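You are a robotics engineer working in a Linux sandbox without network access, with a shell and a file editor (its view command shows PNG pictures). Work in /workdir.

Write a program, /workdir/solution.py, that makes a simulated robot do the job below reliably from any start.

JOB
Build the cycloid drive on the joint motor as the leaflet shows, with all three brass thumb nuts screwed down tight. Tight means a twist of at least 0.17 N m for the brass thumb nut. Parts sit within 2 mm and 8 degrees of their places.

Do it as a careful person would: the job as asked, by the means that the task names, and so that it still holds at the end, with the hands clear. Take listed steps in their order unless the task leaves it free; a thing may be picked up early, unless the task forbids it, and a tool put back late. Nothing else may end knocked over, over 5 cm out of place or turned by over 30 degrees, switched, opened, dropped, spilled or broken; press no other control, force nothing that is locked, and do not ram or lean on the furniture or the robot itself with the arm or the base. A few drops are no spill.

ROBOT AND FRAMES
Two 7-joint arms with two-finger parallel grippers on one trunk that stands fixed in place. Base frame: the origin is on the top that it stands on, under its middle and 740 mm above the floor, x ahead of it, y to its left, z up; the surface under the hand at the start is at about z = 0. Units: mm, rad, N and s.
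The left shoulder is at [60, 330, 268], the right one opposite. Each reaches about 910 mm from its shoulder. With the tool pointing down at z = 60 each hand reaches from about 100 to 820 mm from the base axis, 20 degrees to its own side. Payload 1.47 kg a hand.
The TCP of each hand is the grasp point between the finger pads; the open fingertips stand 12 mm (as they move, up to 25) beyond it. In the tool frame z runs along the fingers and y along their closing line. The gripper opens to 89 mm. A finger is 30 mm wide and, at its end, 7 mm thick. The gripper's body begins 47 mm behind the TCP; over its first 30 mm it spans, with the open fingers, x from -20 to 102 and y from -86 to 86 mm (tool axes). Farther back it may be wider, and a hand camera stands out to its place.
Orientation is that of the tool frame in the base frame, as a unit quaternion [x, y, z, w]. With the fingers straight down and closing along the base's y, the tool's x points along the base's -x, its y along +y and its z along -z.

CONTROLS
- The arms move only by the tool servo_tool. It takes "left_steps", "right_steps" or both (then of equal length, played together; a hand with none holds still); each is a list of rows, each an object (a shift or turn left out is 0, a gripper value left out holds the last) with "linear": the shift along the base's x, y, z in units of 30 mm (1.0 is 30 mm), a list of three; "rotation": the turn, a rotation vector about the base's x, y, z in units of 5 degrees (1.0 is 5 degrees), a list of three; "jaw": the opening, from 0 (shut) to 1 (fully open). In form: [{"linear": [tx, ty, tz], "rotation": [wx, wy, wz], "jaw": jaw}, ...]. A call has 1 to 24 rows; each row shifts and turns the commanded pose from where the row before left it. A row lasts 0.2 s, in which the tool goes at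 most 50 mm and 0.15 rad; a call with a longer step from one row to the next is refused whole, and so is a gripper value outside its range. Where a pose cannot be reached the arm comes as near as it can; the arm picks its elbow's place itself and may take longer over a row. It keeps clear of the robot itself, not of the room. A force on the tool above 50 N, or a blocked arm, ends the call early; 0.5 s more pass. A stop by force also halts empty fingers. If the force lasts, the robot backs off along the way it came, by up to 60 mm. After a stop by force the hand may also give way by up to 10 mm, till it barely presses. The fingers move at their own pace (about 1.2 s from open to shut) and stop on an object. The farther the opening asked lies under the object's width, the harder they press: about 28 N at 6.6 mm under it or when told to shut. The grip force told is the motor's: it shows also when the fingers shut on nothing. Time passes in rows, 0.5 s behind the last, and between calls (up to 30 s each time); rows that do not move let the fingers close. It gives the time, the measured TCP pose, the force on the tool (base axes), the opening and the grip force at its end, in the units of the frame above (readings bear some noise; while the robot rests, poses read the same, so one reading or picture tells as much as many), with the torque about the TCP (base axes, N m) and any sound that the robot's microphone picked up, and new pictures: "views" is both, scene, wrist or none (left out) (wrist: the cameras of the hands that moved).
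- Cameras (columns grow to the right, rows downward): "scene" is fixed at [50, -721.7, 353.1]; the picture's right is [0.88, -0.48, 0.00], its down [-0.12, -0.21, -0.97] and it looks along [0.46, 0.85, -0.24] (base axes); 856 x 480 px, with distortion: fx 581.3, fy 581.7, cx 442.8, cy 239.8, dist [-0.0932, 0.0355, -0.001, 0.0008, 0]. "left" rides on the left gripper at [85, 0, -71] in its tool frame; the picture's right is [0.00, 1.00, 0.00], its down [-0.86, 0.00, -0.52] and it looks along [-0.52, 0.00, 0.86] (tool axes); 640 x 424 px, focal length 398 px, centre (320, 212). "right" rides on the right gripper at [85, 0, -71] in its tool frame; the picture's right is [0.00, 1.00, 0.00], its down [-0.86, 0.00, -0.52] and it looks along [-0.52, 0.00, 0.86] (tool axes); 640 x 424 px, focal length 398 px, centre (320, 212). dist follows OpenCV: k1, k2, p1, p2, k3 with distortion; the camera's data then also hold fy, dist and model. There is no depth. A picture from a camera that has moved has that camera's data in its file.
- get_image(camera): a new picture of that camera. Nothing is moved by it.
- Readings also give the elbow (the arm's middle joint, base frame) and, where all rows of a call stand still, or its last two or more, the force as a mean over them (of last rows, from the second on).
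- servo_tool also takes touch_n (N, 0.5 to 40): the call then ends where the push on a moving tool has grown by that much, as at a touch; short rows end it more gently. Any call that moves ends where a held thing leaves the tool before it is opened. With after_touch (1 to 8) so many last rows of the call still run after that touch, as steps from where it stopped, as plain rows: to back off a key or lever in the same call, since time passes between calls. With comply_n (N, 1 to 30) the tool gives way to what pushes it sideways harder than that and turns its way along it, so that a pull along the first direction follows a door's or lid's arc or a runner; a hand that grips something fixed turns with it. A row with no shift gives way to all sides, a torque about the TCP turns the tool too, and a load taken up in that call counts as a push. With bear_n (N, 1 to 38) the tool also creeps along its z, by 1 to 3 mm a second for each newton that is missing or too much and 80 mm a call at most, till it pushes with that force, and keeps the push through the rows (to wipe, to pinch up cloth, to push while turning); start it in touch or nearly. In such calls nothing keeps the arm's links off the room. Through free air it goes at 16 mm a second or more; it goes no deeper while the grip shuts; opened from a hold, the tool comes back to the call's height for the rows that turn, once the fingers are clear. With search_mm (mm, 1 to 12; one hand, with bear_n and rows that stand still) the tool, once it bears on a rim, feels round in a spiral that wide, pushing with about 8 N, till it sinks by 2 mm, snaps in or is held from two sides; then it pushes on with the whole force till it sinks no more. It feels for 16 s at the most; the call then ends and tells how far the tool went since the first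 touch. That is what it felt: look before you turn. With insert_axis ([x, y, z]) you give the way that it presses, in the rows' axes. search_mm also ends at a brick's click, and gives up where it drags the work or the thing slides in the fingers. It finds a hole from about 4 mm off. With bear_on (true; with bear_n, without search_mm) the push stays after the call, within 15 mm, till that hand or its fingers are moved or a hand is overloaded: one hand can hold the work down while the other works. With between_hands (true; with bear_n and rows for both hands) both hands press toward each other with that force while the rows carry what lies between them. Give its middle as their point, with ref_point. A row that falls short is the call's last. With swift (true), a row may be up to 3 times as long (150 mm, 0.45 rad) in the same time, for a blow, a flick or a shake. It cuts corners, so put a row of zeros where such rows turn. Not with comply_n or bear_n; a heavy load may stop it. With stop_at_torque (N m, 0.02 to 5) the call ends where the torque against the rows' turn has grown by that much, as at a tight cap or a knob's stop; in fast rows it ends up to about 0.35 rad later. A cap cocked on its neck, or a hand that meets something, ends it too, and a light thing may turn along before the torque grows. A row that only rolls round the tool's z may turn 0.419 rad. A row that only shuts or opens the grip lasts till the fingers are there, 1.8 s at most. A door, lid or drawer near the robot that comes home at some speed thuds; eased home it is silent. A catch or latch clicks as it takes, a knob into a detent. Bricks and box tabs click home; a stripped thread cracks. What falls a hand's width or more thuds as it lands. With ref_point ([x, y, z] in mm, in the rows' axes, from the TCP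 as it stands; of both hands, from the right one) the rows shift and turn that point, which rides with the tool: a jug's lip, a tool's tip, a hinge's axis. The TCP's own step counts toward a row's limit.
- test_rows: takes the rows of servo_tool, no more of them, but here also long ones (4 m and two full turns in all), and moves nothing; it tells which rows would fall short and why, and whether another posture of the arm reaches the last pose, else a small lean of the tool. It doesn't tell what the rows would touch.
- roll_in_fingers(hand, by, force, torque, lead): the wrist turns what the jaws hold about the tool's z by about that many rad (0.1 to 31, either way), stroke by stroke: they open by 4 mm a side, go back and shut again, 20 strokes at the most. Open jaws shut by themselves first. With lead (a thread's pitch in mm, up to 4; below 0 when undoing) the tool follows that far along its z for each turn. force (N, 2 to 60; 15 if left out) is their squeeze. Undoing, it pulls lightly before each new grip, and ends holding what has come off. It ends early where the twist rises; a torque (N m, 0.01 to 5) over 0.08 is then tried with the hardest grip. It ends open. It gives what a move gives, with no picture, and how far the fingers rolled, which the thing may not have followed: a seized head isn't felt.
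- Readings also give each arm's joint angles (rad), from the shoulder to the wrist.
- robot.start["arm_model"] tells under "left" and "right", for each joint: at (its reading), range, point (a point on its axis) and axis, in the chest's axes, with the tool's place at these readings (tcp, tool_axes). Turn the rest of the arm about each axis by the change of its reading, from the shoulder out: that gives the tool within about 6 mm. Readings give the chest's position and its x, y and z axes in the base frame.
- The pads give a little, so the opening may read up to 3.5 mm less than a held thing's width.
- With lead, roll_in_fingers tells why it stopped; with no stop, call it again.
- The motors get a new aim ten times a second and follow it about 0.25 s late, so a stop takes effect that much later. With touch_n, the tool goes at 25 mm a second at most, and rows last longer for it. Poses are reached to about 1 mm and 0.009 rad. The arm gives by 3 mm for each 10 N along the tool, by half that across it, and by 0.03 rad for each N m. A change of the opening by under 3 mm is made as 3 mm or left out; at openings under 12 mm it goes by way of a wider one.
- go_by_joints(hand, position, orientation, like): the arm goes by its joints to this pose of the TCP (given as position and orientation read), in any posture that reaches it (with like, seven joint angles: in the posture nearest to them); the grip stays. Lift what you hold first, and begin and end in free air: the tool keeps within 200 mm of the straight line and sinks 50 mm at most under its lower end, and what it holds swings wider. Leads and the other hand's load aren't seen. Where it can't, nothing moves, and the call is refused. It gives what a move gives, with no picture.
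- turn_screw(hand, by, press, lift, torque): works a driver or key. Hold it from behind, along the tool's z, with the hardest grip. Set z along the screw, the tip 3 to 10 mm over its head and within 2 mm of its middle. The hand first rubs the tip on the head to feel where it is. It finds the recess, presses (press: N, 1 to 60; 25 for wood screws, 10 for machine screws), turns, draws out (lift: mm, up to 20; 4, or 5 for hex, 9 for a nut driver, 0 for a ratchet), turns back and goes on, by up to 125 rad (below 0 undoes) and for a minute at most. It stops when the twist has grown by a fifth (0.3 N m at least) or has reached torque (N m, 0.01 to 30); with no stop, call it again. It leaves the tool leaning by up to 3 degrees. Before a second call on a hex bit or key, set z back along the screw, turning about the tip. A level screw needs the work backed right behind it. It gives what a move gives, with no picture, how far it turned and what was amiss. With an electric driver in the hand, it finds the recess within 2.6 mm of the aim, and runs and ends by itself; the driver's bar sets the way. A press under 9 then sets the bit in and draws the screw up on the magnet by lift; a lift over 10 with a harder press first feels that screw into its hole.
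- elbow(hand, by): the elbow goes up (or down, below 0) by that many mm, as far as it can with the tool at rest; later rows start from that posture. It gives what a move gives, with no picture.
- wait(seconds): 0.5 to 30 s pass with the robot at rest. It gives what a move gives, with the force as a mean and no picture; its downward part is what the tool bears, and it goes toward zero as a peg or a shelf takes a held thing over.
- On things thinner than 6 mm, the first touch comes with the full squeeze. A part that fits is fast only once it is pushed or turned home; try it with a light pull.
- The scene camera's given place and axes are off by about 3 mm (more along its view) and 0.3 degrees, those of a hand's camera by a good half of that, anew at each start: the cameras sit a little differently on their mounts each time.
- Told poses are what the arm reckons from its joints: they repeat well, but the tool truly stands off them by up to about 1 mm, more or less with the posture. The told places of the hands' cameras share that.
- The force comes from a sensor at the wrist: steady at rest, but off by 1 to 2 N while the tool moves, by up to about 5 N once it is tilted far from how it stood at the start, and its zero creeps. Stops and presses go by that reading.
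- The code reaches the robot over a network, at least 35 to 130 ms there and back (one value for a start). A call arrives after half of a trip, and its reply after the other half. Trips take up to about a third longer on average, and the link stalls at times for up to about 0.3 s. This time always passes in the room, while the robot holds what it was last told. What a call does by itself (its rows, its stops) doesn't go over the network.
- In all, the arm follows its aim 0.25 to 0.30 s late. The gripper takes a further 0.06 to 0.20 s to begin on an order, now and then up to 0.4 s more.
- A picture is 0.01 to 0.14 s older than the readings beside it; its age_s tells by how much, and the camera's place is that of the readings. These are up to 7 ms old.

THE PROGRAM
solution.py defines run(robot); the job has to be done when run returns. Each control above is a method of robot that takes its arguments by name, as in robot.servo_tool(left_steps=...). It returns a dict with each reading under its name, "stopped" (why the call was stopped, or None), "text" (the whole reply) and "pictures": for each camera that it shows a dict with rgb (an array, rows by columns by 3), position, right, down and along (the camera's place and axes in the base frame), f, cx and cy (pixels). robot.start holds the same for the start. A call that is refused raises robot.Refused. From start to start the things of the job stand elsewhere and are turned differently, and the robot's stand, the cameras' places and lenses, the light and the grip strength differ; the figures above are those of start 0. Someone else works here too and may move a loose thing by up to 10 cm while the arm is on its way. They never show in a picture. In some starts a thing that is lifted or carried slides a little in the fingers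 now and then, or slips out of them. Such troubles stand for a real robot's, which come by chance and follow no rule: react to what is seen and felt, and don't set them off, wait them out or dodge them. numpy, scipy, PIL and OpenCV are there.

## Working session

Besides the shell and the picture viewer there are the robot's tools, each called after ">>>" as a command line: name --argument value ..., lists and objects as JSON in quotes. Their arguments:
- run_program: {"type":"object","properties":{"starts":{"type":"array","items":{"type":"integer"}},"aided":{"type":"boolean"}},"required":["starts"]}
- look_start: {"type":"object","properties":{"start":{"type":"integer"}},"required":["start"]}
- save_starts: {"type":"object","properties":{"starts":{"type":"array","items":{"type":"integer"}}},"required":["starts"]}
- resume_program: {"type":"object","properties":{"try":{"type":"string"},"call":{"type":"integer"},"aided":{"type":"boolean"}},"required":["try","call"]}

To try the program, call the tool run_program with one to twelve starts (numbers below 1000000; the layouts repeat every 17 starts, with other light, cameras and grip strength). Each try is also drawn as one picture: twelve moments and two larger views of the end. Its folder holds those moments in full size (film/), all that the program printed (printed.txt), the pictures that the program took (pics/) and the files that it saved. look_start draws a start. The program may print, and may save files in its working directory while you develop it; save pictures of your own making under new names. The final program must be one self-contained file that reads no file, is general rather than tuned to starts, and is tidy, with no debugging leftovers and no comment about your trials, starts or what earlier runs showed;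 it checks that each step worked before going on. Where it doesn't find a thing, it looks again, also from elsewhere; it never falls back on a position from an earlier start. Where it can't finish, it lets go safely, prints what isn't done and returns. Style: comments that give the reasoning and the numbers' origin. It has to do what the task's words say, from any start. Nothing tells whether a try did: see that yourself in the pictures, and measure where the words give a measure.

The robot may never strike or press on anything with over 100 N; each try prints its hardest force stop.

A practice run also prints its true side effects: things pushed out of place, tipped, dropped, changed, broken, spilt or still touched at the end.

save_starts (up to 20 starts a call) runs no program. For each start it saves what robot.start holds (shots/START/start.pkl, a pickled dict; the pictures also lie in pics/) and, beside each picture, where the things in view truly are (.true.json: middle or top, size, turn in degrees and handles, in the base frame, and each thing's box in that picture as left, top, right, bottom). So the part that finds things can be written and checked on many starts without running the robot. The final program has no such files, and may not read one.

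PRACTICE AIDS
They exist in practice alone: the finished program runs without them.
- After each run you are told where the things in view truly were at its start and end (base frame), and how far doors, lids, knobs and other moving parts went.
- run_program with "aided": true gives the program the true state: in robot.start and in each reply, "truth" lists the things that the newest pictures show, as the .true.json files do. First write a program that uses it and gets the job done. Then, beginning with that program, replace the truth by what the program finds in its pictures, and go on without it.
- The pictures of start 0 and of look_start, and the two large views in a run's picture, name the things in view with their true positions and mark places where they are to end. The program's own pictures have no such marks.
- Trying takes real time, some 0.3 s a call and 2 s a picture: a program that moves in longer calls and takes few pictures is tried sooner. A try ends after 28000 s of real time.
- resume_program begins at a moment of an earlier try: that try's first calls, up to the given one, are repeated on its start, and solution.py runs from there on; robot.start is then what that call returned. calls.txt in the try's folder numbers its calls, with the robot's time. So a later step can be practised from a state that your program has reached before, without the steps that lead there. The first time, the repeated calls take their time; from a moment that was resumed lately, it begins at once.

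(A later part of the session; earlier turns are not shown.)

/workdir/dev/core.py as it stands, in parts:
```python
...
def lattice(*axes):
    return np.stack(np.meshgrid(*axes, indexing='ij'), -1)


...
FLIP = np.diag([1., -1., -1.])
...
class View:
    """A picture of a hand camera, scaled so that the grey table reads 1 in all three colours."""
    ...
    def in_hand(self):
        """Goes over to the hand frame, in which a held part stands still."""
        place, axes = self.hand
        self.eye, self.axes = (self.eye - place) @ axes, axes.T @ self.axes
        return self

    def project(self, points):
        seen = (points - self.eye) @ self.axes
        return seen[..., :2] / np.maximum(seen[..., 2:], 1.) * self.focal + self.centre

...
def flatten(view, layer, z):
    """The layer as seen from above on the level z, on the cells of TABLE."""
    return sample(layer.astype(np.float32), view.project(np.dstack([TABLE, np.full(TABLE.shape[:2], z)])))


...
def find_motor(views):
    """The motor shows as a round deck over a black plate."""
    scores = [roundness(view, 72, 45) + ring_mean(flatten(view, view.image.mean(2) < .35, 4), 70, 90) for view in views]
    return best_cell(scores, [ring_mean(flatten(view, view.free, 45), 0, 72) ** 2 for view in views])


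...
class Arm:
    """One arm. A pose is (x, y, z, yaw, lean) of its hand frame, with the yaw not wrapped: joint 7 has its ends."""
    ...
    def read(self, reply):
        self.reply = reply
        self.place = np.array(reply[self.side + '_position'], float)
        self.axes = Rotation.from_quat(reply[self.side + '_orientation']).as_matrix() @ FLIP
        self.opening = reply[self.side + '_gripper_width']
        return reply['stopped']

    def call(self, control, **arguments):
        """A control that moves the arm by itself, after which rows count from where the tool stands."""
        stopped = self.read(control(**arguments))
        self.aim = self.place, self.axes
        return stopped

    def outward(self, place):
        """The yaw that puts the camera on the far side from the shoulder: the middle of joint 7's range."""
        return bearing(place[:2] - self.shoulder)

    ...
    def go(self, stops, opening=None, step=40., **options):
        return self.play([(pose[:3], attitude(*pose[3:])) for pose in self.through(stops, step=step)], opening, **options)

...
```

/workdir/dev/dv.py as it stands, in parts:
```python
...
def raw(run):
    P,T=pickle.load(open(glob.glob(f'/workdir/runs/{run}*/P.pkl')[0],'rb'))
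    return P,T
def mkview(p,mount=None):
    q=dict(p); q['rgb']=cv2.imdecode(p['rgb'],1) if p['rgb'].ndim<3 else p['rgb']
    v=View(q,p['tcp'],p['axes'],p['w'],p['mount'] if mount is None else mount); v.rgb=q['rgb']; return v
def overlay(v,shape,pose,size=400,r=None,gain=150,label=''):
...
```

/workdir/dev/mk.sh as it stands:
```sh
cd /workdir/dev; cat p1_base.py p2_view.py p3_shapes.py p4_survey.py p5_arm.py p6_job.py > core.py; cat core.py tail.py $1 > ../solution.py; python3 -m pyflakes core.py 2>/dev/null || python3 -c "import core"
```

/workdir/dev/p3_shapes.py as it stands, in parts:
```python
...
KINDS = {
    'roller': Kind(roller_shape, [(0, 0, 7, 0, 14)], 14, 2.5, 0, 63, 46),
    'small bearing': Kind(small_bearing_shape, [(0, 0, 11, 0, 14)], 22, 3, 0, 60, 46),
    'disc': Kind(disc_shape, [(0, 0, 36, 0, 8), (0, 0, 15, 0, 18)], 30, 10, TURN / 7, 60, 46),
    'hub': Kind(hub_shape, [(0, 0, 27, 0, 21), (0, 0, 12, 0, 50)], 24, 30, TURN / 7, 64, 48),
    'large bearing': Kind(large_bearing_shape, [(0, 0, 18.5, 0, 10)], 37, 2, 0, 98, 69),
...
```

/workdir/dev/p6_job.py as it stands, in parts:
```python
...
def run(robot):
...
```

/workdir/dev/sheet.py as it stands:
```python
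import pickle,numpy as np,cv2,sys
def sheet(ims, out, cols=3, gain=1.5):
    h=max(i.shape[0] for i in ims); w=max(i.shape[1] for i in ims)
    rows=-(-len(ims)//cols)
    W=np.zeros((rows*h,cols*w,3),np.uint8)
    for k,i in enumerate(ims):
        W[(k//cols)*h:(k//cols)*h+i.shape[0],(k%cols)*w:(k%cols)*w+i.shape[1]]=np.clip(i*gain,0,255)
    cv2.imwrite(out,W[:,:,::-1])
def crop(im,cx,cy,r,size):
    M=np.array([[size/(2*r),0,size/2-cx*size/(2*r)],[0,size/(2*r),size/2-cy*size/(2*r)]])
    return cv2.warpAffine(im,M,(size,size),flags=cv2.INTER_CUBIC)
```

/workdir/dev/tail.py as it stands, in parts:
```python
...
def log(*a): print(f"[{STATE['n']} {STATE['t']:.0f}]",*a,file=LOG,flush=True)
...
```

```bash
cd /workdir/dev; cat > brief.sh <<'E'
for d in "$@"; do echo "== $d"; grep -v "   test" /workdir/runs/$d/log.txt | awk '
/calibrate/ {print substr($0,1,150); next}
/sort_out/ {print $1,$2,$3,$4; next}
/left the tool|False|NOT|NONE|set_aside|grip None|cpu|fell short|sound|blocked|above 50/ {print substr($0,1,210); next}
/roll_in/ {s=$0; sub(/\{.*\}/,"",s); if (ENVIRON["ROLL"]) print substr(s,1,200); next}
/ locate / {if ($NF<0.45) print substr($0,1,150); next}
/search_mm/ {n++}
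END {print "searches",n}'; done
E
ROLL=1 sh brief.sh 015_start5;  sh brief.sh 015_start2 015_start3 015_start4 015_start6; grep "   test" ../runs/015_start0/log.txt | tail -3
```

```text
== 015_start5
[26 36] sort_out 16/16
[35 57] calibrate left motor [335.8  -20.43] 0.0032 mount [ 0.42 -0.83 -0.33  0.33  0.15 -0.04] cam -90.0 leaflet [568.   -56.     0.    -0.07]
[44 75] calibrate right motor [335.56 -19.97] -0.0006 mount [-1.28 -0.45  5.29  0.33  0.62  0.72] cam -88.7 leaflet [568.   -56.     0.    -0.07]
[44 75] sort_out 16/16
[200 283] locate roller from [ -0.13  -0.93 -27.25  -0.74] d [-0.6  -0.32 -0.04  0.  ] share 0.24
[298 392] locate cover from [  0.28  -0.29 -31.86  -0.28] d [ 0.91  3.07 -0.01  0.  ] share 0.23
[305 414] locate cover from [  0.28  -0.29 -31.86  -0.28] d [0.39 3.08 0.02 0.  ] share 0.21
[328 508]    roll_in_fingers right  [398.2, -20.0, 106.0] [0.0, 0.9, 0.4] 35.3  ['fingers rolled: 18.326']
[329 577]    roll_in_fingers right  [398.4, -19.7, 103.5] [-0.2, 0.5, 0.3] 35.3  ['fingers rolled: 18.85']
[330 640]    roll_in_fingers right  [398.7, -20.8, 101.9] [-0.3, 0.7, 0.3] 35.3  ['fingers rolled: 8.203']
[331 711]    roll_in_fingers right  [398.2, -20.6, 102.0] [-0.1, 0.5, 0.5] 35.3 the twist at the wrist rose to the torque asked for ['fingers rolled: 10.053']
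[343 722]    servo_tool right {} [150.7, 232.2, 79.4] [-0.4, 0.6, 0.4] 0.0 stopped in row 3 (right hand): the held thing left the tool; the commanded pose is now the []
[344 722] locate nut from [  0.08  -0.   -29.34   0.55] d [-0.13  2.79 -0.    0.  ] share 0.00
[366 750] sort_out 2/2
[384 835]    roll_in_fingers right  [303.1, 34.1, 102.0] [-0.4, 0.7, 0.6] 36.0  ['fingers rolled: 18.5']
[385 896]    roll_in_fingers right  [303.2, 34.5, 102.0] [-0.6, 0.5, 0.5] 36.0  ['fingers rolled: 15.708']
[386 958]    roll_in_fingers right  [303.3, 34.6, 101.9] [-0.6, 0.6, 0.5] 36.0  ['fingers rolled: 15.708']
[387 1019]    roll_in_fingers right  [303.0, 34.6, 102.2] [-0.7, 0.9, 0.4] 36.3  ['fingers rolled: 15.533']
[388 1079]    roll_in_fingers right  [303.6, 33.1, 102.4] [-0.7, 0.8, 0.3] 35.6  ['fingers rolled: 15.708']
[389 1138]    roll_in_fingers right  [303.9, 34.4, 101.9] [-0.5, 0.9, 0.2] 35.6  ['fingers rolled: 15.708']
[390 1208]    roll_in_fingers right  [303.5, 33.9, 102.0] [-0.7, 1.0, 0.2] 35.6  ['fingers rolled: 18.85']
[391 1277]    roll_in_fingers right  [303.8, 34.3, 102.0] [-0.9, 1.3, 0.3] 35.6  ['fingers rolled: 18.85']
[392 1282] cpu 23.339373223
searches 4
== 015_start2
[26 36] sort_out 16/16
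[35 57] calibrate left motor [335.38  30.51] 0.0021 mount [ 0.73  0.22 -1.74 -0.78  1.04  0.42] cam -94.1 leaflet [576.  32.   0.   0.]
[44 76] calibrate right motor [335.67  30.74] 0.0012 mount [-0.97 -1.25  3.25  0.55 -0.23  0.18] cam -91.7 leaflet [576.  32.   0.   0.]
[44 76] sort_out 16/16
[138 193] set_aside [309.55 344.99   0.    -0.78]
[212 282] locate roller from [ -0.03  -0.17 -27.52  -1.01] d [-2.83 -1.79  0.   -0.  ] share 0.31
[243 314] set_aside [188.87 -22.16   0.     0.17]
[402 1043] cpu 23.308528558
searches 1
== 015_start3
[26 38] sort_out 16/16
[35 60] calibrate left motor [334.87  28.89] -0.0019 mount [-1.52  1.17  0.3  -1.16 -0.63  0.07] cam -80.0 leaflet [580.     8.     0.    -0.03]
[44 79] calibrate right motor [335.41  29.84] -0.0022 mount [ 0.49 -0.79  0.8  -0.04 -0.13 -0.24] cam -89.8 leaflet [580.     8.     0.    -0.03]
[44 79] sort_out 16/16
[58 108] set_aside [446.59 -54.01   0.    -1.05]
[206 294] set_aside [298.83 403.88   0.    -0.82]
[385 1094] cpu 23.400914131999997
searches 
== 015_start4
[26 36] sort_out 16/16
[35 57] calibrate left motor [334.77  30.12] -0.0016 mount [ 1.46  0.75  3.02 -0.52  1.28  0.37] cam -89.7 leaflet [582.   -40.     0.    -0.03]
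[44 75] calibrate right motor [335.21  30.66] 0.0005 mount [-0.62  1.29  1.84 -1.14  0.21  0.29] cam -93.0 leaflet [582.   -40.     0.    -0.03]
[44 75] sort_out 16/16
[195 258] set_aside [197.62  98.44   0.    -0.55]
[398 1118] cpu 23.276961082
searches 6
== 015_start6
[26 34] sort_out 16/16
[35 55] calibrate left motor [335.48  30.8 ] -0.0011 mount [ 0.22  0.47  1.54  0.21  0.16 -0.01] cam -90.7 leaflet [580.  22.   0.   0.]
[44 73] calibrate right motor [335.21  29.91] -0.0024 mount [-0.43 -0.23  2.86  0.49 -0.06  0.07] cam -86.4 leaflet [580.  22.   0.   0.]
[44 73] sort_out 16/16
[110 155]    servo_tool left {} [317.7, 78.5, 134.5] [-0.2, -0.1, -0.2] 0.0 stopped in row 9 (left hand): the held thing left the tool; the commanded pose is now the  []
[118 170]    servo_tool left {} [351.7, 312.4, 335.4] [-0.1, -0.2, -0.1] 0.0 stopped in row 8 (left hand): the arm was blocked (forearm on something outside); the comm []
[130 182] sort_out 13/13
[242 338]    servo_tool left {} [255.5, 40.3, 134.0] [-0.3, -0.2, -0.1] 0.0 stopped in row 7 (left hand): the held thing left the tool; the commanded pose is now the  []
[251 354]    servo_tool left {} [358.5, 297.8, 334.0] [-0.1, -0.5, 0.0] 0.0 stopped in row 8 (left hand): the arm was blocked (forearm on something outside); the comm []
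[263 366] sort_out 8/8
[334 450] locate large bearing from [ -0.31  -0.01 -25.61  -1.26] d [ 3.12 -0.22 -0.76  0.  ] share 0.39
[440 1049] cpu 31.054800172
searches 4
[333 398]   test right hand would fall short: row 1, 2, 3 (row 1: the arm would meet the robot's body; short by 44.0 mm and 0.0
[334 398]   test right hand would fall short: row 1, 2, 3 (row 1: the arm would meet the robot's body; short by 44.0 mm and 0.0
[335 398]   test right hand would fall short: row 1, 2, 3 (row 1: the arm would meet the robot's body; short by 44.0 mm and 0.0
```

```bash
cd /workdir/runs; sed -n '/^\[33[2-9]/,/^\[385/p' 015_start5/log.txt | cut -c1-200 | grep -v "   test"; echo; sed -n '/^\[9[0-9] /,/^\[14[0-9] /p' 015_start6/log.txt | cut -c1-200 | grep -E "approach|servo"; ls 015_start6 015_start6/film; python3 - <<'E'
import pickle
for r in ('015_start0','015_start5','015_start6'):
    P,T=pickle.load(open(f'/workdir/runs/{r}/P.pkl','rb'))
    print(r,[(t['n'],t['name'][-6:],t['centre'],t['tilt']) for t in T if t.get('tilt',0)>3 and 'leaf' not in t['name']][:30])
E
```

```text
[333 712] locate nut from [398.56 -20.    77.    -0.  ] d [-0.34 -1.08 -0.56  0.  ] share 0.85
[336 716] approach nut [149.92 232.92   0.    -0.39] right [149.92 232.92  28.1   -0.94   0.  ] q [1.019, 0.401, 0.468, 1.679, -0.202, 1.107, 2.491]
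[337 716] locate nut from [149.92 232.92   0.    -0.39] d [ 1.15  0.65 -0.    0.  ] share 0.91
[339 717] locate nut from [151.07 233.57  -0.    -0.39] d [ 0.02 -1.49 -0.    0.  ] share 0.85
[342 721] grip [  0.08  -0.   -29.34   0.55] w 23.9 at [151.  232.5  29.1]
[343 722]    servo_tool right {} [150.7, 232.2, 79.4] [-0.4, 0.6, 0.4] 0.0 stopped in row 3 (right hand): the held thing left the tool; the commanded pose is now the []
[344 722] locate nut from [  0.08  -0.   -29.34   0.55] d [-0.13  2.79 -0.    0.  ] share 0.00
[366 750] sort_out 2/2 nu(211,326) nu(121,189)
[369 757] approach nut [120.72 189.22   0.    -0.53] right [120.72 189.22  28.1    1.19   0.  ] q [1.119, 0.225, 0.363, 1.897, -0.091, 1.037, 0.325]
[370 757] locate nut from [120.72 189.22   0.    -0.53] d [ 0.47  1.15 -0.    0.  ] share 0.91
[372 759] locate nut from [121.19 190.37  -0.    -0.53] d [ 0.22  1.38 -0.    0.  ] share 0.63
[375 763] grip [ -0.85  -0.   -28.27  -1.72] w 23.9 at [120.7 191.6  28.2]
[377 764] locate nut from [ -0.85  -0.   -28.27  -1.72] d [ 1.61 -0.76 -0.06  0.  ] share 0.56
[380 767] locate nut from [  0.76  -0.76 -28.34  -1.72] d [-0.33  0.09 -0.25  0.  ] share 0.60
[382 769]    servo_tool right {'touch_n': 4} [302.8, 33.6, 116.6] [-0.3, 0.3, 1.1] 23.9 stopped in row 4 (right hand): the force on the tool changed by as much as was asked; the  []
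[383 773]    servo_tool right {'bear_n': 12, 'search_mm': 3} [305.0, 37.1, 102.0] [-0.7, -0.2, 1.7] 23.9 stopped in row 4 (right hand): it sank and bears again, or is held from two sides; the com ['th
[383 773] insert nut True yaw 1.06 proud -8.6 off [2.06 2.92] w 23.9
[384 835]    roll_in_fingers right {'by': 25, 'force': 15, 'torque': 0.25, 'lead': 1} [303.1, 34.1, 102.0] [-0.4, 0.7, 0.6] 36.0  ['fingers rolled: 18.5']
[385 896]    roll_in_fingers right {'by': 25, 'force': 15, 'torque': 0.25, 'lead': 1} [303.2, 34.5, 102.0] [-0.6, 0.5, 0.5] 36.0  ['fingers rolled: 15.708']

[96 142]    servo_tool left {'touch_n': 4} [335.5, 70.0, 74.0] [-0.2, -0.3, 0.5] 14.0 stopped in row 9 (left hand): the force on the tool changed by as much as was asked; the c []
[101 146] approach roller [357.36 201.6    0.    -0.92] left [357.36 201.6   27.6   -0.41   0.  ] q [1.342, -0.702, -0.843, 2.571, -0.559, 1.148, 0.476]
[110 155]    servo_tool left {} [317.7, 78.5, 134.5] [-0.2, -0.1, -0.2] 0.0 stopped in row 9 (left hand): the held thing left the tool; the commanded pose is now the  []
[118 170]    servo_tool left {} [351.7, 312.4, 335.4] [-0.1, -0.2, -0.1] 0.0 stopped in row 8 (left hand): the arm was blocked (forearm on something outside); the comm []
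[132 190] approach roller [336.25 134.5    0.    -0.96] left [336.25 134.5   27.6    1.48   0.  ] q [1.145, -0.45, -0.496, 2.545, -0.246, 1.021, 2.306]
015_start6:
P.pkl
calls.txt
film
film.png
log.txt
pics
printed.txt
solution.py

015_start6/film:
00_0s.png
01_25s.png
02_73s.png
03_100s.png
04_144s.png
05_182s.png
06_256s.png
07_323s.png
08_448s.png
09_643s.png
10_949s.png
11_1049s.png
015_start0 [(57, 'roller', [398.0, 99.0, 13.0], 89), (336, 'roller', [397.0, 100.0, 13.0], 89), (336, 'roller', [568.0, 261.0, 7.0], 90)]
015_start5 [(374, 'mb nut', [120.0, 189.0, 7.0], 180), (375, 'mb nut', [119.0, 189.0, 7.0], 180), (376, 'mb nut', [119.0, 187.0, 56.0], 180), (377, 'mb nut', [119.0, 188.0, 56.0], 180), (378, 'mb nut', [119.0, 188.0, 57.0], 180), (380, 'mb nut', [302.0, 31.0, 113.0], 180), (381, 'mb nut', [301.0, 31.0, 100.0], 180), (382, 'mb nut', [301.0, 31.0, 95.0], 179), (383, 'mb nut', [303.0, 34.0, 83.0], 180), (384, 'mb nut', [303.0, 35.0, 83.0], 180), (385, 'mb nut', [303.0, 34.0, 83.0], 180), (386, 'mb nut', [303.0, 34.0, 83.0], 180), (387, 'mb nut', [303.0, 35.0, 83.0], 180), (388, 'mb nut', [303.0, 34.0, 83.0], 180), (389, 'mb nut', [304.0, 34.0, 83.0], 180), (390, 'mb nut', [303.0, 34.0, 83.0], 180), (392, 'mb nut', [304.0, 35.0, 83.0], 180)]
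015_start6 [(110, 'roller', [336.0, 136.0, 8.0], 171), (136, 'roller', [336.0, 134.0, 7.0], 180), (137, 'roller', [337.0, 134.0, 7.0], 180), (140, 'roller', [337.0, 134.0, 57.0], 180), (142, 'roller', [307.0, 61.0, 112.0], 180), (143, 'roller', [306.0, 59.0, 75.0], 180), (144, 'roller', [306.0, 58.0, 53.0], 180)]
```

View /workdir/runs/015_start6/film.png

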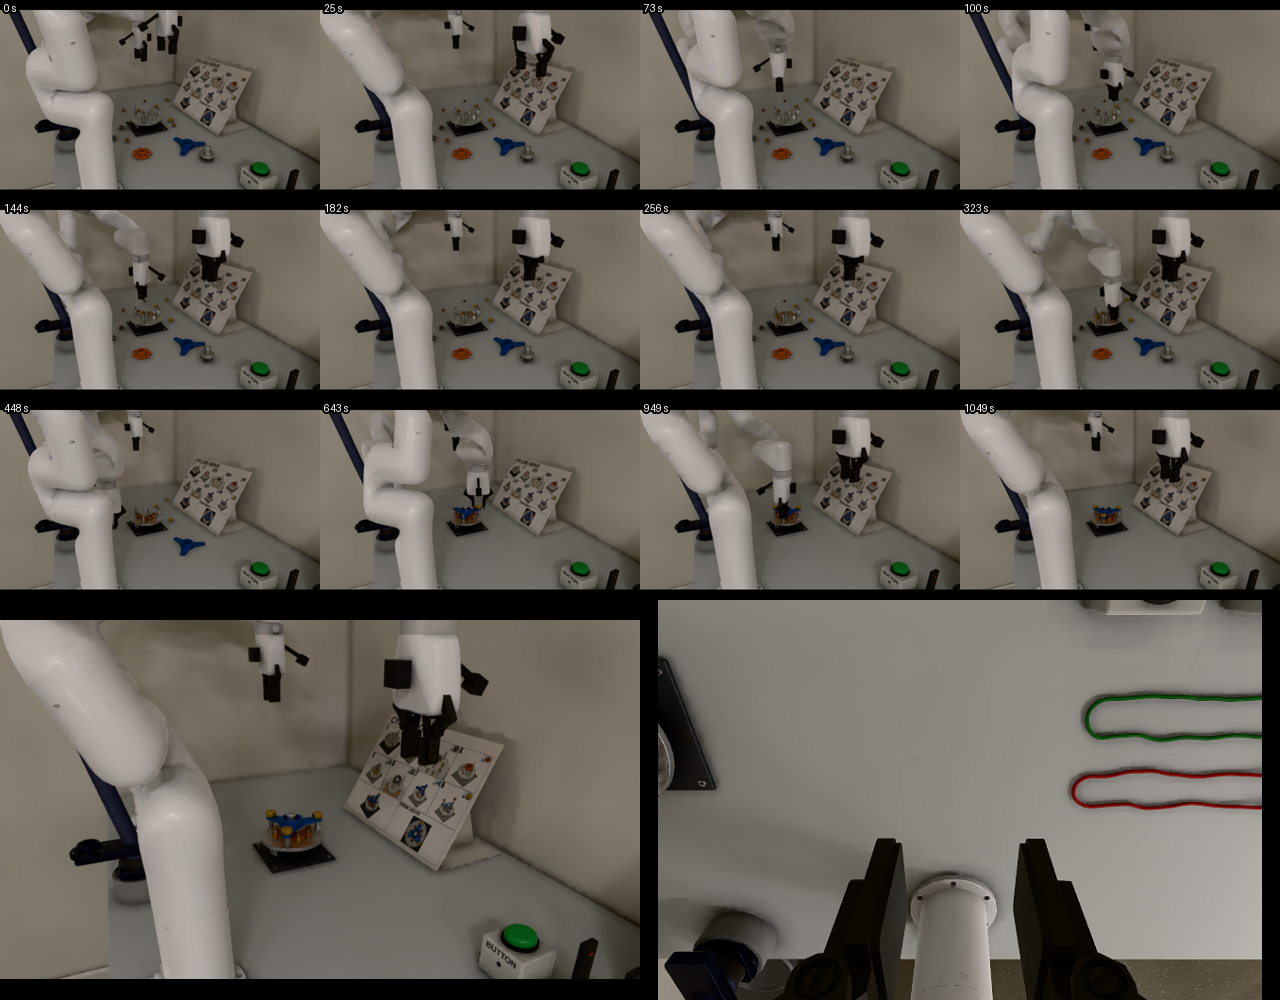

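```bash
cd /workdir/dev; cat >> dv.py <<'E'
def fits_of(run,ns,size=300):
    P,T=raw(run); ims=[]
    for n in ns:
        p=P[n]
        for name,p0,p1,sh,hand in p.get('fits',[]):
            v=mkview(p)
            if hand:
                v.in_hand()
                t=min(p['truth'] or [],key=lambda t:np.linalg.norm(t['centre']-p['tcp']+[0,0,20]),default=None)
                if t: print(run,n,name,'fit',p1,'true centre',(t['centre']-p['tcp'])@p['axes'],t['tilt'],t['name'])
            ims.append(overlay(v,KINDS[name].shape,p1,size,label=f'{run[-2:]} {n} {name} {sh:.2f}'))
    return ims
E
cat > t1.py <<'E'
exec(open('/workdir/dev/dv.py').read())
ims=fits_of('015_start5',[337,339,370,372,377,380,200,298,305])+fits_of('015_start0',[259,262])+fits_of('015_start2',[212])+fits_of('015_start6',[334])
P,T=raw('015_start0')
for at in ([397,100,13],[568,261,7]):
    c=[]
    for n,p in P.items():
        if n>187:
            v=mkview(p); q=v.project(np.array([at],float))[0]
            if 30<q[0]<610 and 30<q[1]<394 and v.free[int(q[1]),int(q[0])]: c.append((np.linalg.norm(v.eye-at),n,v,q))
    for d,n,v,q in sorted(c,key=lambda c:c[0])[:3 if at[0]<400 else 2]:
        ims.append(np.ascontiguousarray(np.clip(crop(v.image,q[0],q[1],45,300)*150,0,255).astype(np.uint8)))
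sheet(ims,'/workdir/pics/s.png',6,1)
E
python3 t1.py
```

```text
015_start5 377 nut fit [  0.76  -0.76 -28.34  -1.72] true centre [ -2.41   0.54 -21.61] 180 brass thumb nut
015_start5 380 nut fit [  0.43  -0.67 -28.59  -1.72] true centre [ -3.04  -0.14 -21.61] 180 brass thumb nut
015_start5 200 roller fit [ -0.73  -1.25 -27.29  -0.74] true centre [ -0.17  -0.35 -20.  ] 1 bronze roller
015_start5 298 cover fit [  1.19   2.79 -31.86  -0.28] true centre [ 14.03  -2.99 -23.36] 0 three-armed cover
015_start5 305 cover fit [  0.67   2.79 -31.84  -0.28] true centre [ 13.8   -2.58 -20.43] 0 three-armed cover
015_start0 259 roller fit [  0.83   1.34 -27.42  -0.86] true centre [  1.56  -0.33 -20.49] 0 bronze roller
015_start0 262 roller fit [  1.07  -0.67 -27.52  -0.86] true centre [  1.18  -0.05 -20.5 ] 0 bronze roller
015_start2 212 roller fit [ -2.86  -1.97 -27.52  -1.01] true centre [ -0.88  -0.71 -20.3 ] 0 bronze roller
```

View /workdir/pics/s.png

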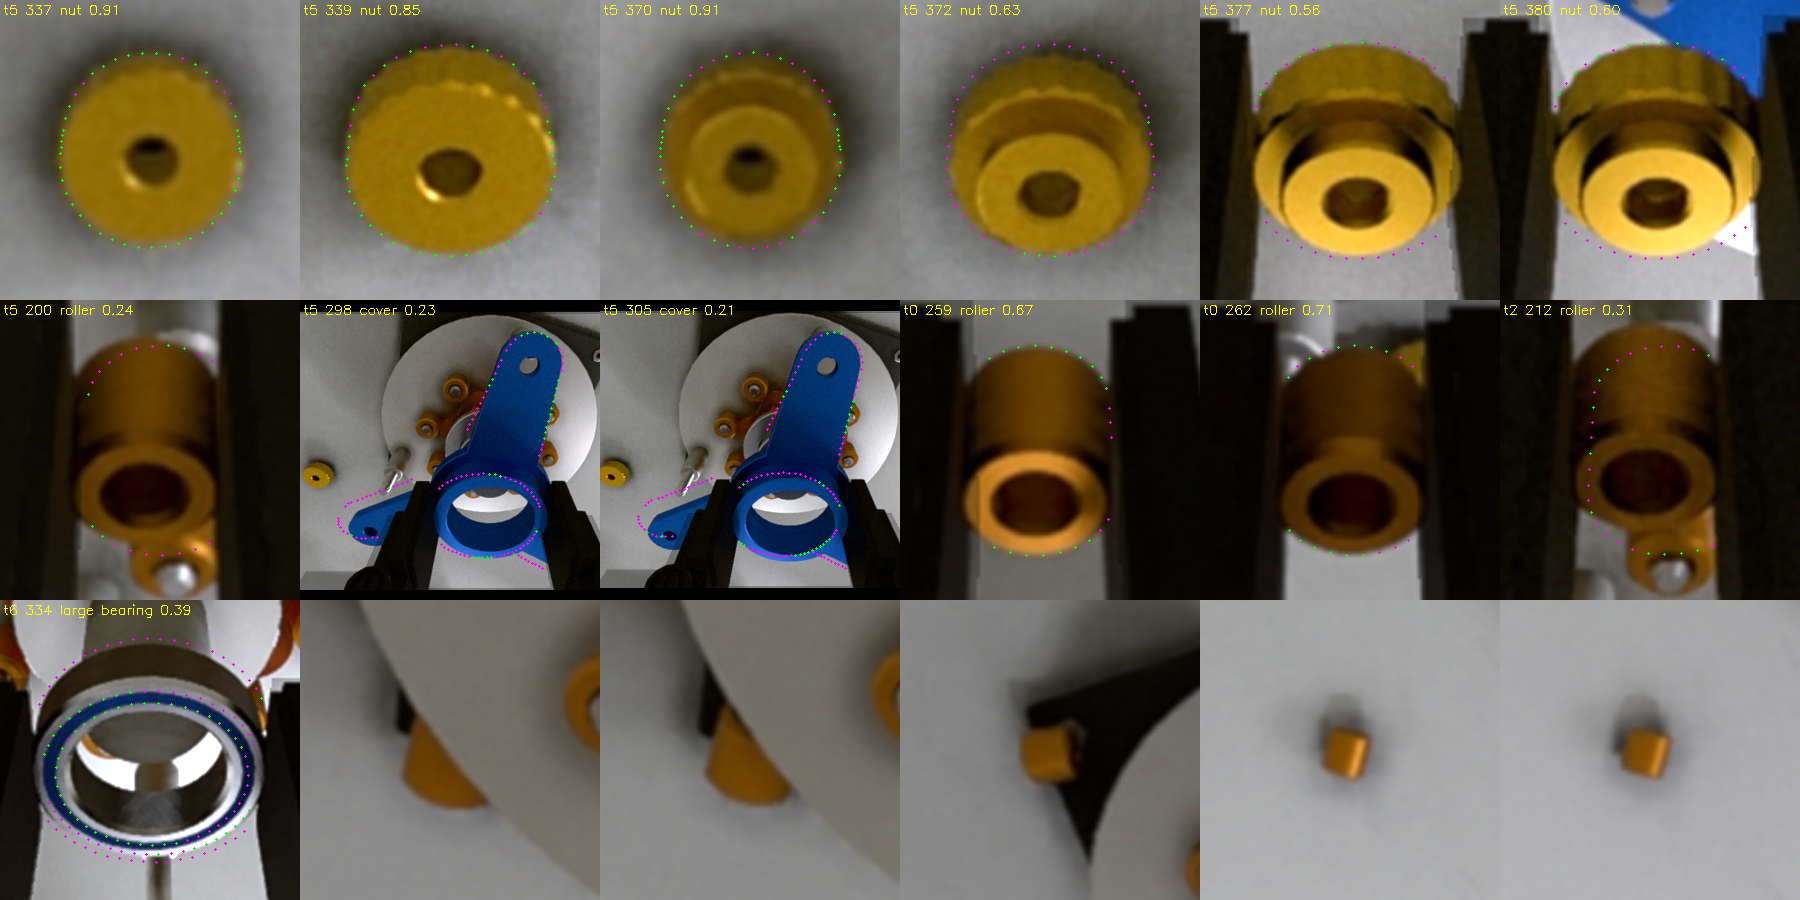

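```bash
cd /workdir/dev; cat > t1.py <<'E'
exec(open('/workdir/dev/dv.py').read())
TABLE=lattice(np.arange(-100,900,3.),np.arange(-700,800,3.))
ims=[]
for r in ('015_start0','015_start2','015_start4','015_start5','015_start6','013'):
    P,T=raw(r); acc=0; w=0
    for n,p in list(P.items())[:8]:
        v=mkview(p); m=flatten(v,v.free,0)[...,None]; m=m*cv2.blur(m,(41,41))[...,None]**4; acc=acc+flatten(v,v.image,0)*m; w=w+m
    im=np.ascontiguousarray(np.clip(acc/(w+1e-4)*150,0,255).astype(np.uint8)[::-1,::-1])
    for y in range(-600,800,100): c=int((797-y)/3); cv2.line(im,(c,0),(c,8),(255,255,0)); cv2.putText(im,str(y//100),(c-4,20),0,.35,(255,255,0))
    for x in range(0,900,100): c=int((899-x)/3); cv2.line(im,(0,c),(8,c),(255,255,0)); cv2.putText(im,str(x//100),(10,c+3),0,.35,(255,255,0))
    ims.append(im)
sheet(ims,'/workdir/pics/s.png',3,1)
E
python3 t1.py
```

```text
(no output)
```

View /workdir/pics/s.png

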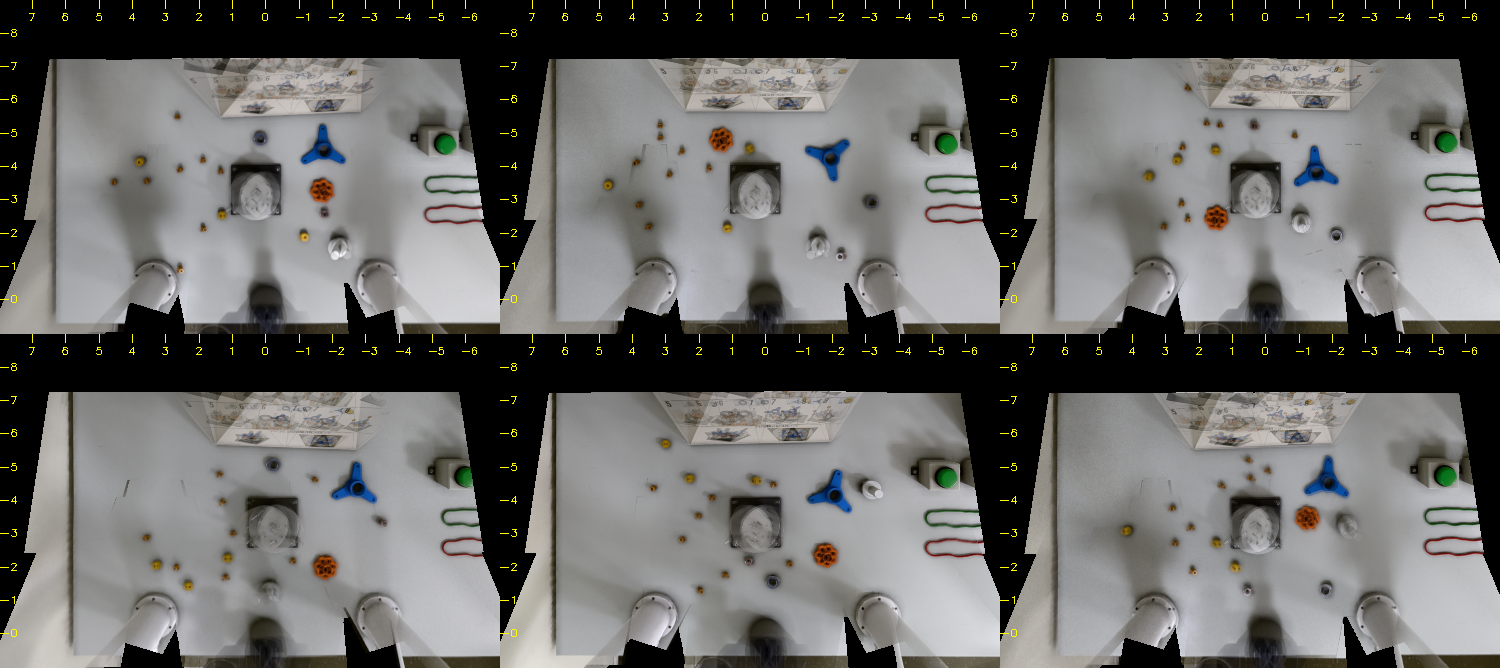

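```bash
cd /workdir/dev; cat ../layouts.txt | cut -c1-100 | head -20; python3 - <<'E'
import pickle
s=pickle.load(open('/workdir/shots/0/start.pkl','rb'))
m=s['arm_model']['left']
print(m if not isinstance(m,dict) else {k:v for k,v in m.items()})
L=pickle.load(open('layouts.pkl','rb')); print(type(L), str(L)[:600])
E
```

```text
0 [462.1, 354.9, 373.3] [462.8, -1.0, 369.3] [  50.  -721.7  353.1] [0.0, 0.1, 268.1]
    bronze roller [397.0, 255.0, 7.0] [14.0, 14.0, 14.0] -110.0 0 {}
    bronze roller [221.0, 187.0, 7.0] [14.0, 14.0, 14.0] 35.0 0 {}
    bronze roller [553.0, 264.0, 7.0] [14.0, 14.0, 14.0] 132.0 0 {}
    bronze roller [360.0, 454.0, 7.0] [14.0, 14.0, 14.0] 80.0 0 {}
    bronze roller [363.0, 354.0, 7.0] [14.0, 14.0, 14.0] -90.0 0 {}
    bronze roller [425.0, 188.0, 7.0] [14.0, 14.0, 14.0] -5.0 0 {}
    small bearing [266.0, -175.0, 7.0] [22.0, 22.0, 14.0] 74.0 0 {}
    large bearing [488.0, 16.0, 5.0] [37.0, 37.0, 10.0] -72.0 0 {}
    lobed disc [332.0, -166.0, 9.0] [68.0, 70.0, 18.0] -86.0 0 {}
    output hub [174.0, -219.0, 25.0] [54.0, 54.0, 50.0] 143.0 0 {}
    three-armed cover [471.0, -170.0, 9.0] [131.0, 116.0, 18.0] -89.0 0 {}
    brass thumb nut [198.0, -113.0, 7.0] [24.0, 24.0, 13.0] 128.0 0 {}
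    brass thumb nut [421.0, 373.0, 7.0] [24.0, 24.0, 13.0] -65.0 0 {}
    brass thumb nut [262.0, 131.0, 7.0] [24.0, 24.0, 13.0] -130.0 0 {}
    cycloid drive leaflet [657.0, -69.0, 133.0] [420.0, 193.0, 265.0] -88.0 0 {}
1 [333.7, 203.9, 358.9] [373.1, -120.8, 310.9] [ 185.6 -781.6  408.8] [0.0, -0.1, 268.2]
    bronze roller [448.0, 132.0, 7.0] [14.0, 14.0, 14.0] -132.0 0 {}
    bronze roller [381.0, 278.0, 7.0] [14.0, 14.0, 14.0] -77.0 0 {}
    bronze roller [196.0, 221.0, 7.0] [14.0, 14.0, 14.0] -14.0 0 {}
{'at': [-1.31214, -0.50737, 0.9334, 1.86052, 0.40073, 1.59785, 2.7084], 'range': [[-3.05433, 3.05433], [-2.02458, 2.05949], [-3.05433, 3.05433], [-0.05236, 3.15905], [-3.05433, 3.05433], [-1.65806, 3.10669], [-3.05433, 3.05433]], 'point': [[60.0, 330.0, 0.0], [60.0, 330.0, 0.0], [23.6, 192.4, 256.1], [71.4, 208.0, 271.3], [393.1, 323.2, 352.0], [393.1, 323.2, 352.0], [462.1, 355.1, 255.0]], 'axis': [[0.0, 0.0, -1.0], [-0.9667, 0.2557, 0.0], [0.1243, 0.4697, -0.8741], [-0.3956, 0.8313, 0.3905], [-0.9076, -0.419, -0.0274], [-0.4192, 0.9079, 0.0005], [-0.0001, -0.0006, 1.0]], 'slides': [False, False, False, False, False, False, False], 'tcp': [462.1, 355.2, 105.2], 'tool_axes': [[-1.0, 0.0005, -0.0001], [0.0005, 1.0, 0.0006], [0.0001, 0.0006, -1.0]]}
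<class 'dict'> {0: {('bronze roller', (np.int64(397), np.int64(255))): -110.0, ('bronze roller', (np.int64(221), np.int64(187))): 35.0, ('bronze roller', (np.int64(553), np.int64(264))): 132.0, ('bronze roller', (np.int64(360), np.int64(454))): 80.0, ('bronze roller', (np.int64(363), np.int64(354))): -90.0, ('bronze roller', (np.int64(425), np.int64(188))): -5.0, ('small bearing', (np.int64(266), np.int64(-175))): 74.0, ('large bearing', (np.int64(488), np.int64(16))): -72.0, ('lobed disc', (np.int64(332), np.int64(-166))): -86.0, ('output hub', (np.int64(174), np.int64(-219))): 143.0, ('three-armed cover', 
```

```bash
cd /workdir/dev; cat > t1.py <<'E'
exec(open('/workdir/dev/dv.py').read())
for i in range(17):
    s=pickle.load(open(f'/workdir/shots/{i}/start.pkl','rb')); vs=[]
    for side in ('left','right'):
        ax=Rotation.from_quat(s[side+'_orientation']).as_matrix()@FLIP
        vs.append(View(s['pictures'][side],np.array(s[side+'_position']),ax,88,np.zeros(6)))
    m,q=find_motor(vs)
    print(i,m,f'{q:.2f}',s['left_position'],s['left_joint angles'][:3],s['left_elbow'],s['right_position'],s['right_elbow'])
E
python3 t1.py
```

```text
0 [470. -72.] 0.31 [462.1, 354.9, 373.3] [-1.312, -0.508, 0.934] [71.0, 208.0, 539.0] [462.8, -1.0, 369.3] [140.9, -271.9, 547.9]
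1 [332.  30.] 0.48 [333.7, 203.9, 358.9] [0.937, -0.639, -0.34] [-5.8, 449.0, 533.0] [373.1, -120.8, 310.9] [34.1, -381.8, 560.2]
2 [336.  32.] 0.77 [308.1, 241.4, 385.1] [1.127, -0.819, -0.433] [2.0, 502.8, 503.1] [319.1, -31.4, 377.8] [34.9, -343.0, 563.9]
3 [734. 106.] 0.33 [387.7, 253.3, 287.9] [1.131, -0.67, -0.688] [26.0, 480.0, 523.1] [384.5, -76.1, 381.4] [52.1, -336.2, 566.0]
4 [334.  28.] 0.37 [351.7, 172.8, 351.5] [1.089, -0.56, -0.431] [26.0, 443.0, 541.0] [446.3, -123.2, 289.9] [74.9, -333.9, 565.2]
5 [336. -20.] 0.57 [318.0, 228.5, 384.3] [1.105, -0.756, -0.428] [4.8, 487.9, 514.0] [390.0, -39.2, 297.6] [68.0, -319.1, 565.0]
6 [734. 110.] 0.34 [392.2, 245.6, 282.6] [1.393, -0.792, -0.838] [66.1, 518.0, 498.8] [381.7, -87.8, 365.9] [49.9, -352.1, 565.1]
7 [334. 130.] 0.63 [370.3, 277.8, 330.2] [1.253, -0.838, -0.7] [32.1, 521.9, 494.0] [318.4, -35.6, 369.0] [33.1, -349.2, 563.9]
8 [ 682. -536.] 0.43 [437.8, 265.5, 300.5] [1.237, -0.546, -0.848] [57.1, 459.1, 536.0] [361.0, -152.3, 383.1] [39.8, -421.0, 550.9]
9 [334. -72.] 0.59 [384.4, 72.4, 368.5] [0.81, -0.209, -0.122] [58.0, 342.0, 565.0] [316.2, -231.0, 374.9] [-2.1, -488.9, 511.9]
10 [752. 406.] 0.30 [408.6, 493.4, 292.4] [-0.759, -0.33, 0.278] [35.8, 287.1, 562.0] [388.1, 54.6, 318.9] [112.0, -271.0, 555.1]
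11 [362. -22.] 0.29 [463.2, 428.9, 280.7] [-0.7, -0.236, 0.414] [57.1, 300.0, 563.9] [386.4, -61.3, 339.7] [55.0, -329.9, 566.1]
12 [758. 250.] 0.39 [443.4, 365.1, 329.6] [-1.726, -1.028, 0.963] [138.9, 104.0, 445.1] [391.2, 19.9, 370.8] [101.1, -287.0, 560.2]
13 [650. 638.] 0.29 [349.8, 302.6, 376.5] [0.55, -0.651, -0.291] [-48.9, 414.9, 532.0] [384.4, -74.3, 362.9] [50.9, -336.9, 565.1]
14 [416.  20.] 0.39 [366.7, 136.9, 368.1] [0.833, -0.393, -0.211] [25.0, 385.0, 558.0] [363.6, -145.1, 333.2] [37.2, -418.9, 551.2]
15 [334.  80.] 0.40 [337.5, 316.6, 358.3] [0.995, -0.867, -0.548] [-23.3, 508.0, 492.0] [389.9, -35.5, 333.8] [69.9, -318.1, 564.8]
16 [614. -64.] 0.32 [425.0, 183.1, 281.5] [0.677, -0.295, -0.262] [40.0, 364.1, 563.1] [422.3, -189.2, 277.7] [81.9, -446.1, 541.0]
```

```bash
cd /workdir/dev; cat > exp_elbow.py <<'E'
def _run(robot):
    a=Arm(robot,'left'); r=Arm(robot,'right')
    r.go([np.array([400,-340,340,0,0.])])
    def st(m): log(m,a.place,a.reply['left_elbow'],a.reply['left_joint angles'])
    def to(x,y,z,turn):
        p=np.array([x,y,z,0,0.]); p[3]=a.outward(p)+turn; s=a.go([p]); st(f'to {turn} {s}')
    st('start')
    to(400,340,330,0); to(340,80,330,0); to(220,170,250,0); to(220,170,150,0); to(220,170,150,-1.5); to(220,170,150,1.5); to(400,340,330,0)
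    for by in (100,100): a.call(robot.elbow,hand='left',by=by); st('elbow up')
    to(220,170,150,0); to(400,340,330,0); to(540,330,330,0); to(340,340,330,0); to(290,330,150,0); to(400,340,330,0)
    like=[-1.0,-.5,.8,1.9,.4,1.5,0.]
    try:
        a.call(robot.go_by_joints,hand='left',position=list(a.place),orientation=a.reply['left_orientation'],like=like); st('joints')
    except robot.Refused as e: log(e)
    to(340,80,330,0); to(220,170,250,0); to(220,170,150,0); to(220,170,150,-1.5); to(220,170,150,1.5); to(400,340,330,0); to(290,330,150,0); to(400,340,330,0)
    to(340,130,200,0); to(400,340,330,0); to(340,130,200,0); to(400,340,330,0)
    log(robot.test_rows(left_steps=[{'linear':[-3,-3,0]}])['text'])
E
sh mk.sh exp_elbow.py
```

```text
(no output)
```

>>> run_program --starts '[7]' --aided true

```text
start 7: the program ran to its end; ended at 74 s after 32 calls; force stops 0; side effects: none; picture: runs/016_start7/film.png
truly, at the start (base frame, mm): bronze roller middle [513.0, 153.0, 7.0], turned 140.0 degrees; bronze roller middle [417.0, 346.0, 7.0], turned 89.0 degrees; bronze roller middle [234.0, 119.0, 7.0], turned 41.0 degrees; bronze roller middle [316.0, 421.0, 7.0], turned 105.0 degrees; bronze roller middle [449.0, 231.0, 7.0], turned -173.0 degrees; bronze roller middle [158.0, 63.0, 7.0], turned 61.0 degrees; bronze roller middle [505.0, 92.0, 7.0], turned -112.0 degrees; small bearing middle [459.0, 21.0, 7.0], turned 28.0 degrees; large bearing middle [382.0, -236.0, 5.0], turned -10.0 degrees; lobed disc middle [501.0, -83.0, 9.0], turned 169.0 degrees; output hub middle [400.0, -108.0, 25.0], turned 35.0 degrees; three-armed cover middle [246.0, -39.0, 9.0], turned -100.0 degrees; brass thumb nut middle [463.0, 287.0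, 7.0], turned -166.0 degrees; brass thumb nut middle [505.0, 6.0, 7.0], turned 107.0 degrees; brass thumb nut middle [297.0, 303.0, 7.0], turned 42.0 degrees; cycloid drive leaflet middle [664.0, 130.0, 133.0], turned -90.0 degrees
truly, at the end (base frame, mm): bronze roller middle [513.0, 153.0, 7.0], turned 140.0 degrees; bronze roller middle [417.0, 346.0, 7.0], turned 89.0 degrees; bronze roller middle [234.0, 119.0, 7.0], turned 41.0 degrees; bronze roller middle [316.0, 421.0, 7.0], turned 105.0 degrees; bronze roller middle [449.0, 231.0, 7.0], turned -173.0 degrees; bronze roller middle [158.0, 63.0, 7.0], turned 61.0 degrees; bronze roller middle [505.0, 92.0, 7.0], turned -112.0 degrees; small bearing middle [459.0, 21.0, 7.0], turned 28.0 degrees; large bearing middle [382.0, -236.0, 5.0], turned -10.0 degrees; lobed disc middle [501.0, -83.0, 9.0], turned 169.0 degrees; output hub middle [400.0, -108.0, 25.0], turned 35.0 degrees; three-armed cover middle [246.0, -39.0, 9.0], turned -100.0 degrees; brass thumb nut middle [463.0, 287.0, 7.0], turned -166.0 degrees; brass thumb nut middle [505.0, 6.0, 7.0], turned 107.0 degrees; brass thumb nut middle [297.0, 303.0, 7.0], turned 42.0 degrees; cycloid drive leaflet middle [664.0, 130.0, 133.0], turned -90.0 degrees
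```

```bash
cd /workdir/runs; cut -c1-200 016_start7/log.txt
```

```text
[2 6] start [370.3 277.8 330.2] [32.1, 521.9, 494.0] [1.253, -0.838, -0.7, 2.224, -0.499, 1.614, -2.426]
[4 12] to 0 None [399.9 339.8 329.7] [-22.9, 389.0, 548.0] [0.44, -0.51, -0.36, 2.192, -0.173, 1.435, 0.176]
[5 15] to 0 None [340.4  79.1 330.6] [24.0, 365.9, 560.9] [0.763, -0.349, -0.028, 2.096, -0.007, 1.395, 0.007]
[6 16] to 0 None [219.8 169.8 249.4] [-78.2, 476.1, 488.1] [0.808, -0.918, -0.019, 2.688, -0.01, 1.372, 0.017]
[7 18] to 0 None [219.7 170.  150.6] [-66.0, 466.2, 501.1] [0.813, -0.848, -0.03, 2.941, -0.024, 1.051, 0.024]
[8 20] to -1.5 None [220.2 169.5 150.5] [-7.1, 516.0, 491.0] [1.133, -0.888, -0.363, 2.929, -0.314, 1.091, -1.236]
[9 26] to 1.5 None [220.  169.7 150.7] [-118.9, 406.1, 493.0] [0.483, -0.878, 0.318, 2.93, 0.272, 1.082, 1.276]
[10 28] to 0 None [400.2 340.2 330.1] [-24.2, 375.1, 550.0] [0.34, -0.492, -0.284, 2.19, -0.134, 1.429, 0.138]
[11 29]    elbow left {'by': 100} [399.7, 339.8, 330.5] [0.2, 0.2, 0.1] 88.8  []
[11 29] elbow up [399.7 339.8 330.5] [-25.0, 376.0, 550.0] [0.34, -0.496, -0.284, 2.194, -0.133, 1.428, 0.14]
[12 30]    elbow left {'by': 100} [399.7, 339.8, 330.5] [0.1, 0.4, 0.0] 88.8  []
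[12 30] elbow up [399.7 339.8 330.5] [-25.0, 376.0, 550.0] [0.34, -0.496, -0.284, 2.194, -0.133, 1.428, 0.14]
[13 32] to 0 None [220.3 170.6 149.6] [-73.8, 458.0, 501.1] [0.77, -0.848, 0.019, 2.944, 0.01, 1.045, -0.012]
[14 35] to 0 None [400.6 340.6 329.9] [-24.0, 374.9, 550.1] [0.34, -0.49, -0.284, 2.19, -0.134, 1.429, 0.138]
[15 36] to 0 None [540.6 329.9 329.8] [115.0, 328.9, 560.1] [0.351, 0.01, -0.353, 1.737, 0.002, 1.401, 0.003]
[16 38] to 0 None [340.3 340.2 329.1] [-81.0, 388.9, 524.0] [0.318, -0.709, -0.243, 2.337, -0.155, 1.497, 0.176]
[17 40] to 0 None [290.3 330.1 149.8] [-116.1, 392.9, 500.1] [0.267, -0.846, -0.279, 2.925, -0.241, 1.059, 0.202]
[18 42] to 0 None [400.3 340.6 329.3] [-25.0, 377.0, 550.0] [0.351, -0.497, -0.293, 2.196, -0.14, 1.424, 0.136]
[19 44]    go_by_joints left {'position': [np.float64(400.3), np.float64(340.6), np.float64(329.3)], 'orientation': [1.0, 0.012, 0.001, 0.0], 'like': [-1.0, -0.5, 0.8, 1.9, 0.4, 1.5, 0.0]} [400.1, 341
[19 44] joints [400.1 341.1 328.9] [-6.0, 213.9, 534.0] [-0.831, -0.602, 0.586, 2.19, 0.325, 1.473, -0.34]
[20 47] to 0 None [340.2  80.  329.8] [-56.2, 225.9, 522.1] [-0.468, -0.651, 0.874, 2.07, 0.476, 1.531, -0.454]
[21 49] to 0 None [220.6 169.9 249.8] [-185.8, 270.1, 424.1] [-0.124, -1.162, 0.593, 2.641, 0.534, 1.588, -0.63]
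[22 50] to 0 None [220.5 169.9 150.3] [-190.1, 278.1, 419.9] [-0.058, -1.152, 0.808, 2.88, 0.738, 1.342, -0.642]
[23 53] to -1.5 None [220.  169.8 150.5] [-152.9, 359.1, 474.1] [0.262, -0.956, 0.539, 2.918, 0.473, 1.15, -1.895]
[24 59] to 1.5 None [220.5 169.6 150.1] [-199.0, 203.1, 340.9] [-0.307, -1.424, 0.946, 2.847, 0.934, 1.6, 0.648]
[25 62] to 0 None [400.3 339.9 330.8] [-2.9, 211.9, 534.1] [-0.855, -0.604, 0.607, 2.175, 0.326, 1.491, -0.333]
[26 63] to 0 None [290.5 329.3 150.7] [-100.9, 180.0, 468.9] [-0.613, -0.972, 0.621, 2.897, 0.543, 1.178, -0.454]
[27 66] to 0 None [400.6 339.5 330.6] [-2.8, 211.0, 533.9] [-0.855, -0.606, 0.609, 2.176, 0.328, 1.487, -0.337]
[28 68] to 0 None [339.8 129.7 199.3] [-70.1, 219.1, 512.0] [-0.454, -0.7, 0.942, 2.473, 0.588, 1.201, -0.497]
[29 70] to 0 None [400.  339.7 330.4] [-2.9, 211.1, 533.8] [-0.859, -0.606, 0.607, 2.176, 0.333, 1.491, -0.339]
[30 72] to 0 None [339.1 128.7 198.9] [-69.0, 221.9, 513.9] [-0.44, -0.691, 0.934, 2.477, 0.583, 1.194, -0.492]
[31 74] to 0 None [399.2 339.8 330.1] [-4.0, 210.8, 533.0] [-0.852, -0.607, 0.6, 2.182, 0.332, 1.487, -0.34]
[32 74] every row is in reach
[32 74] cpu 0.10696306299999997
```

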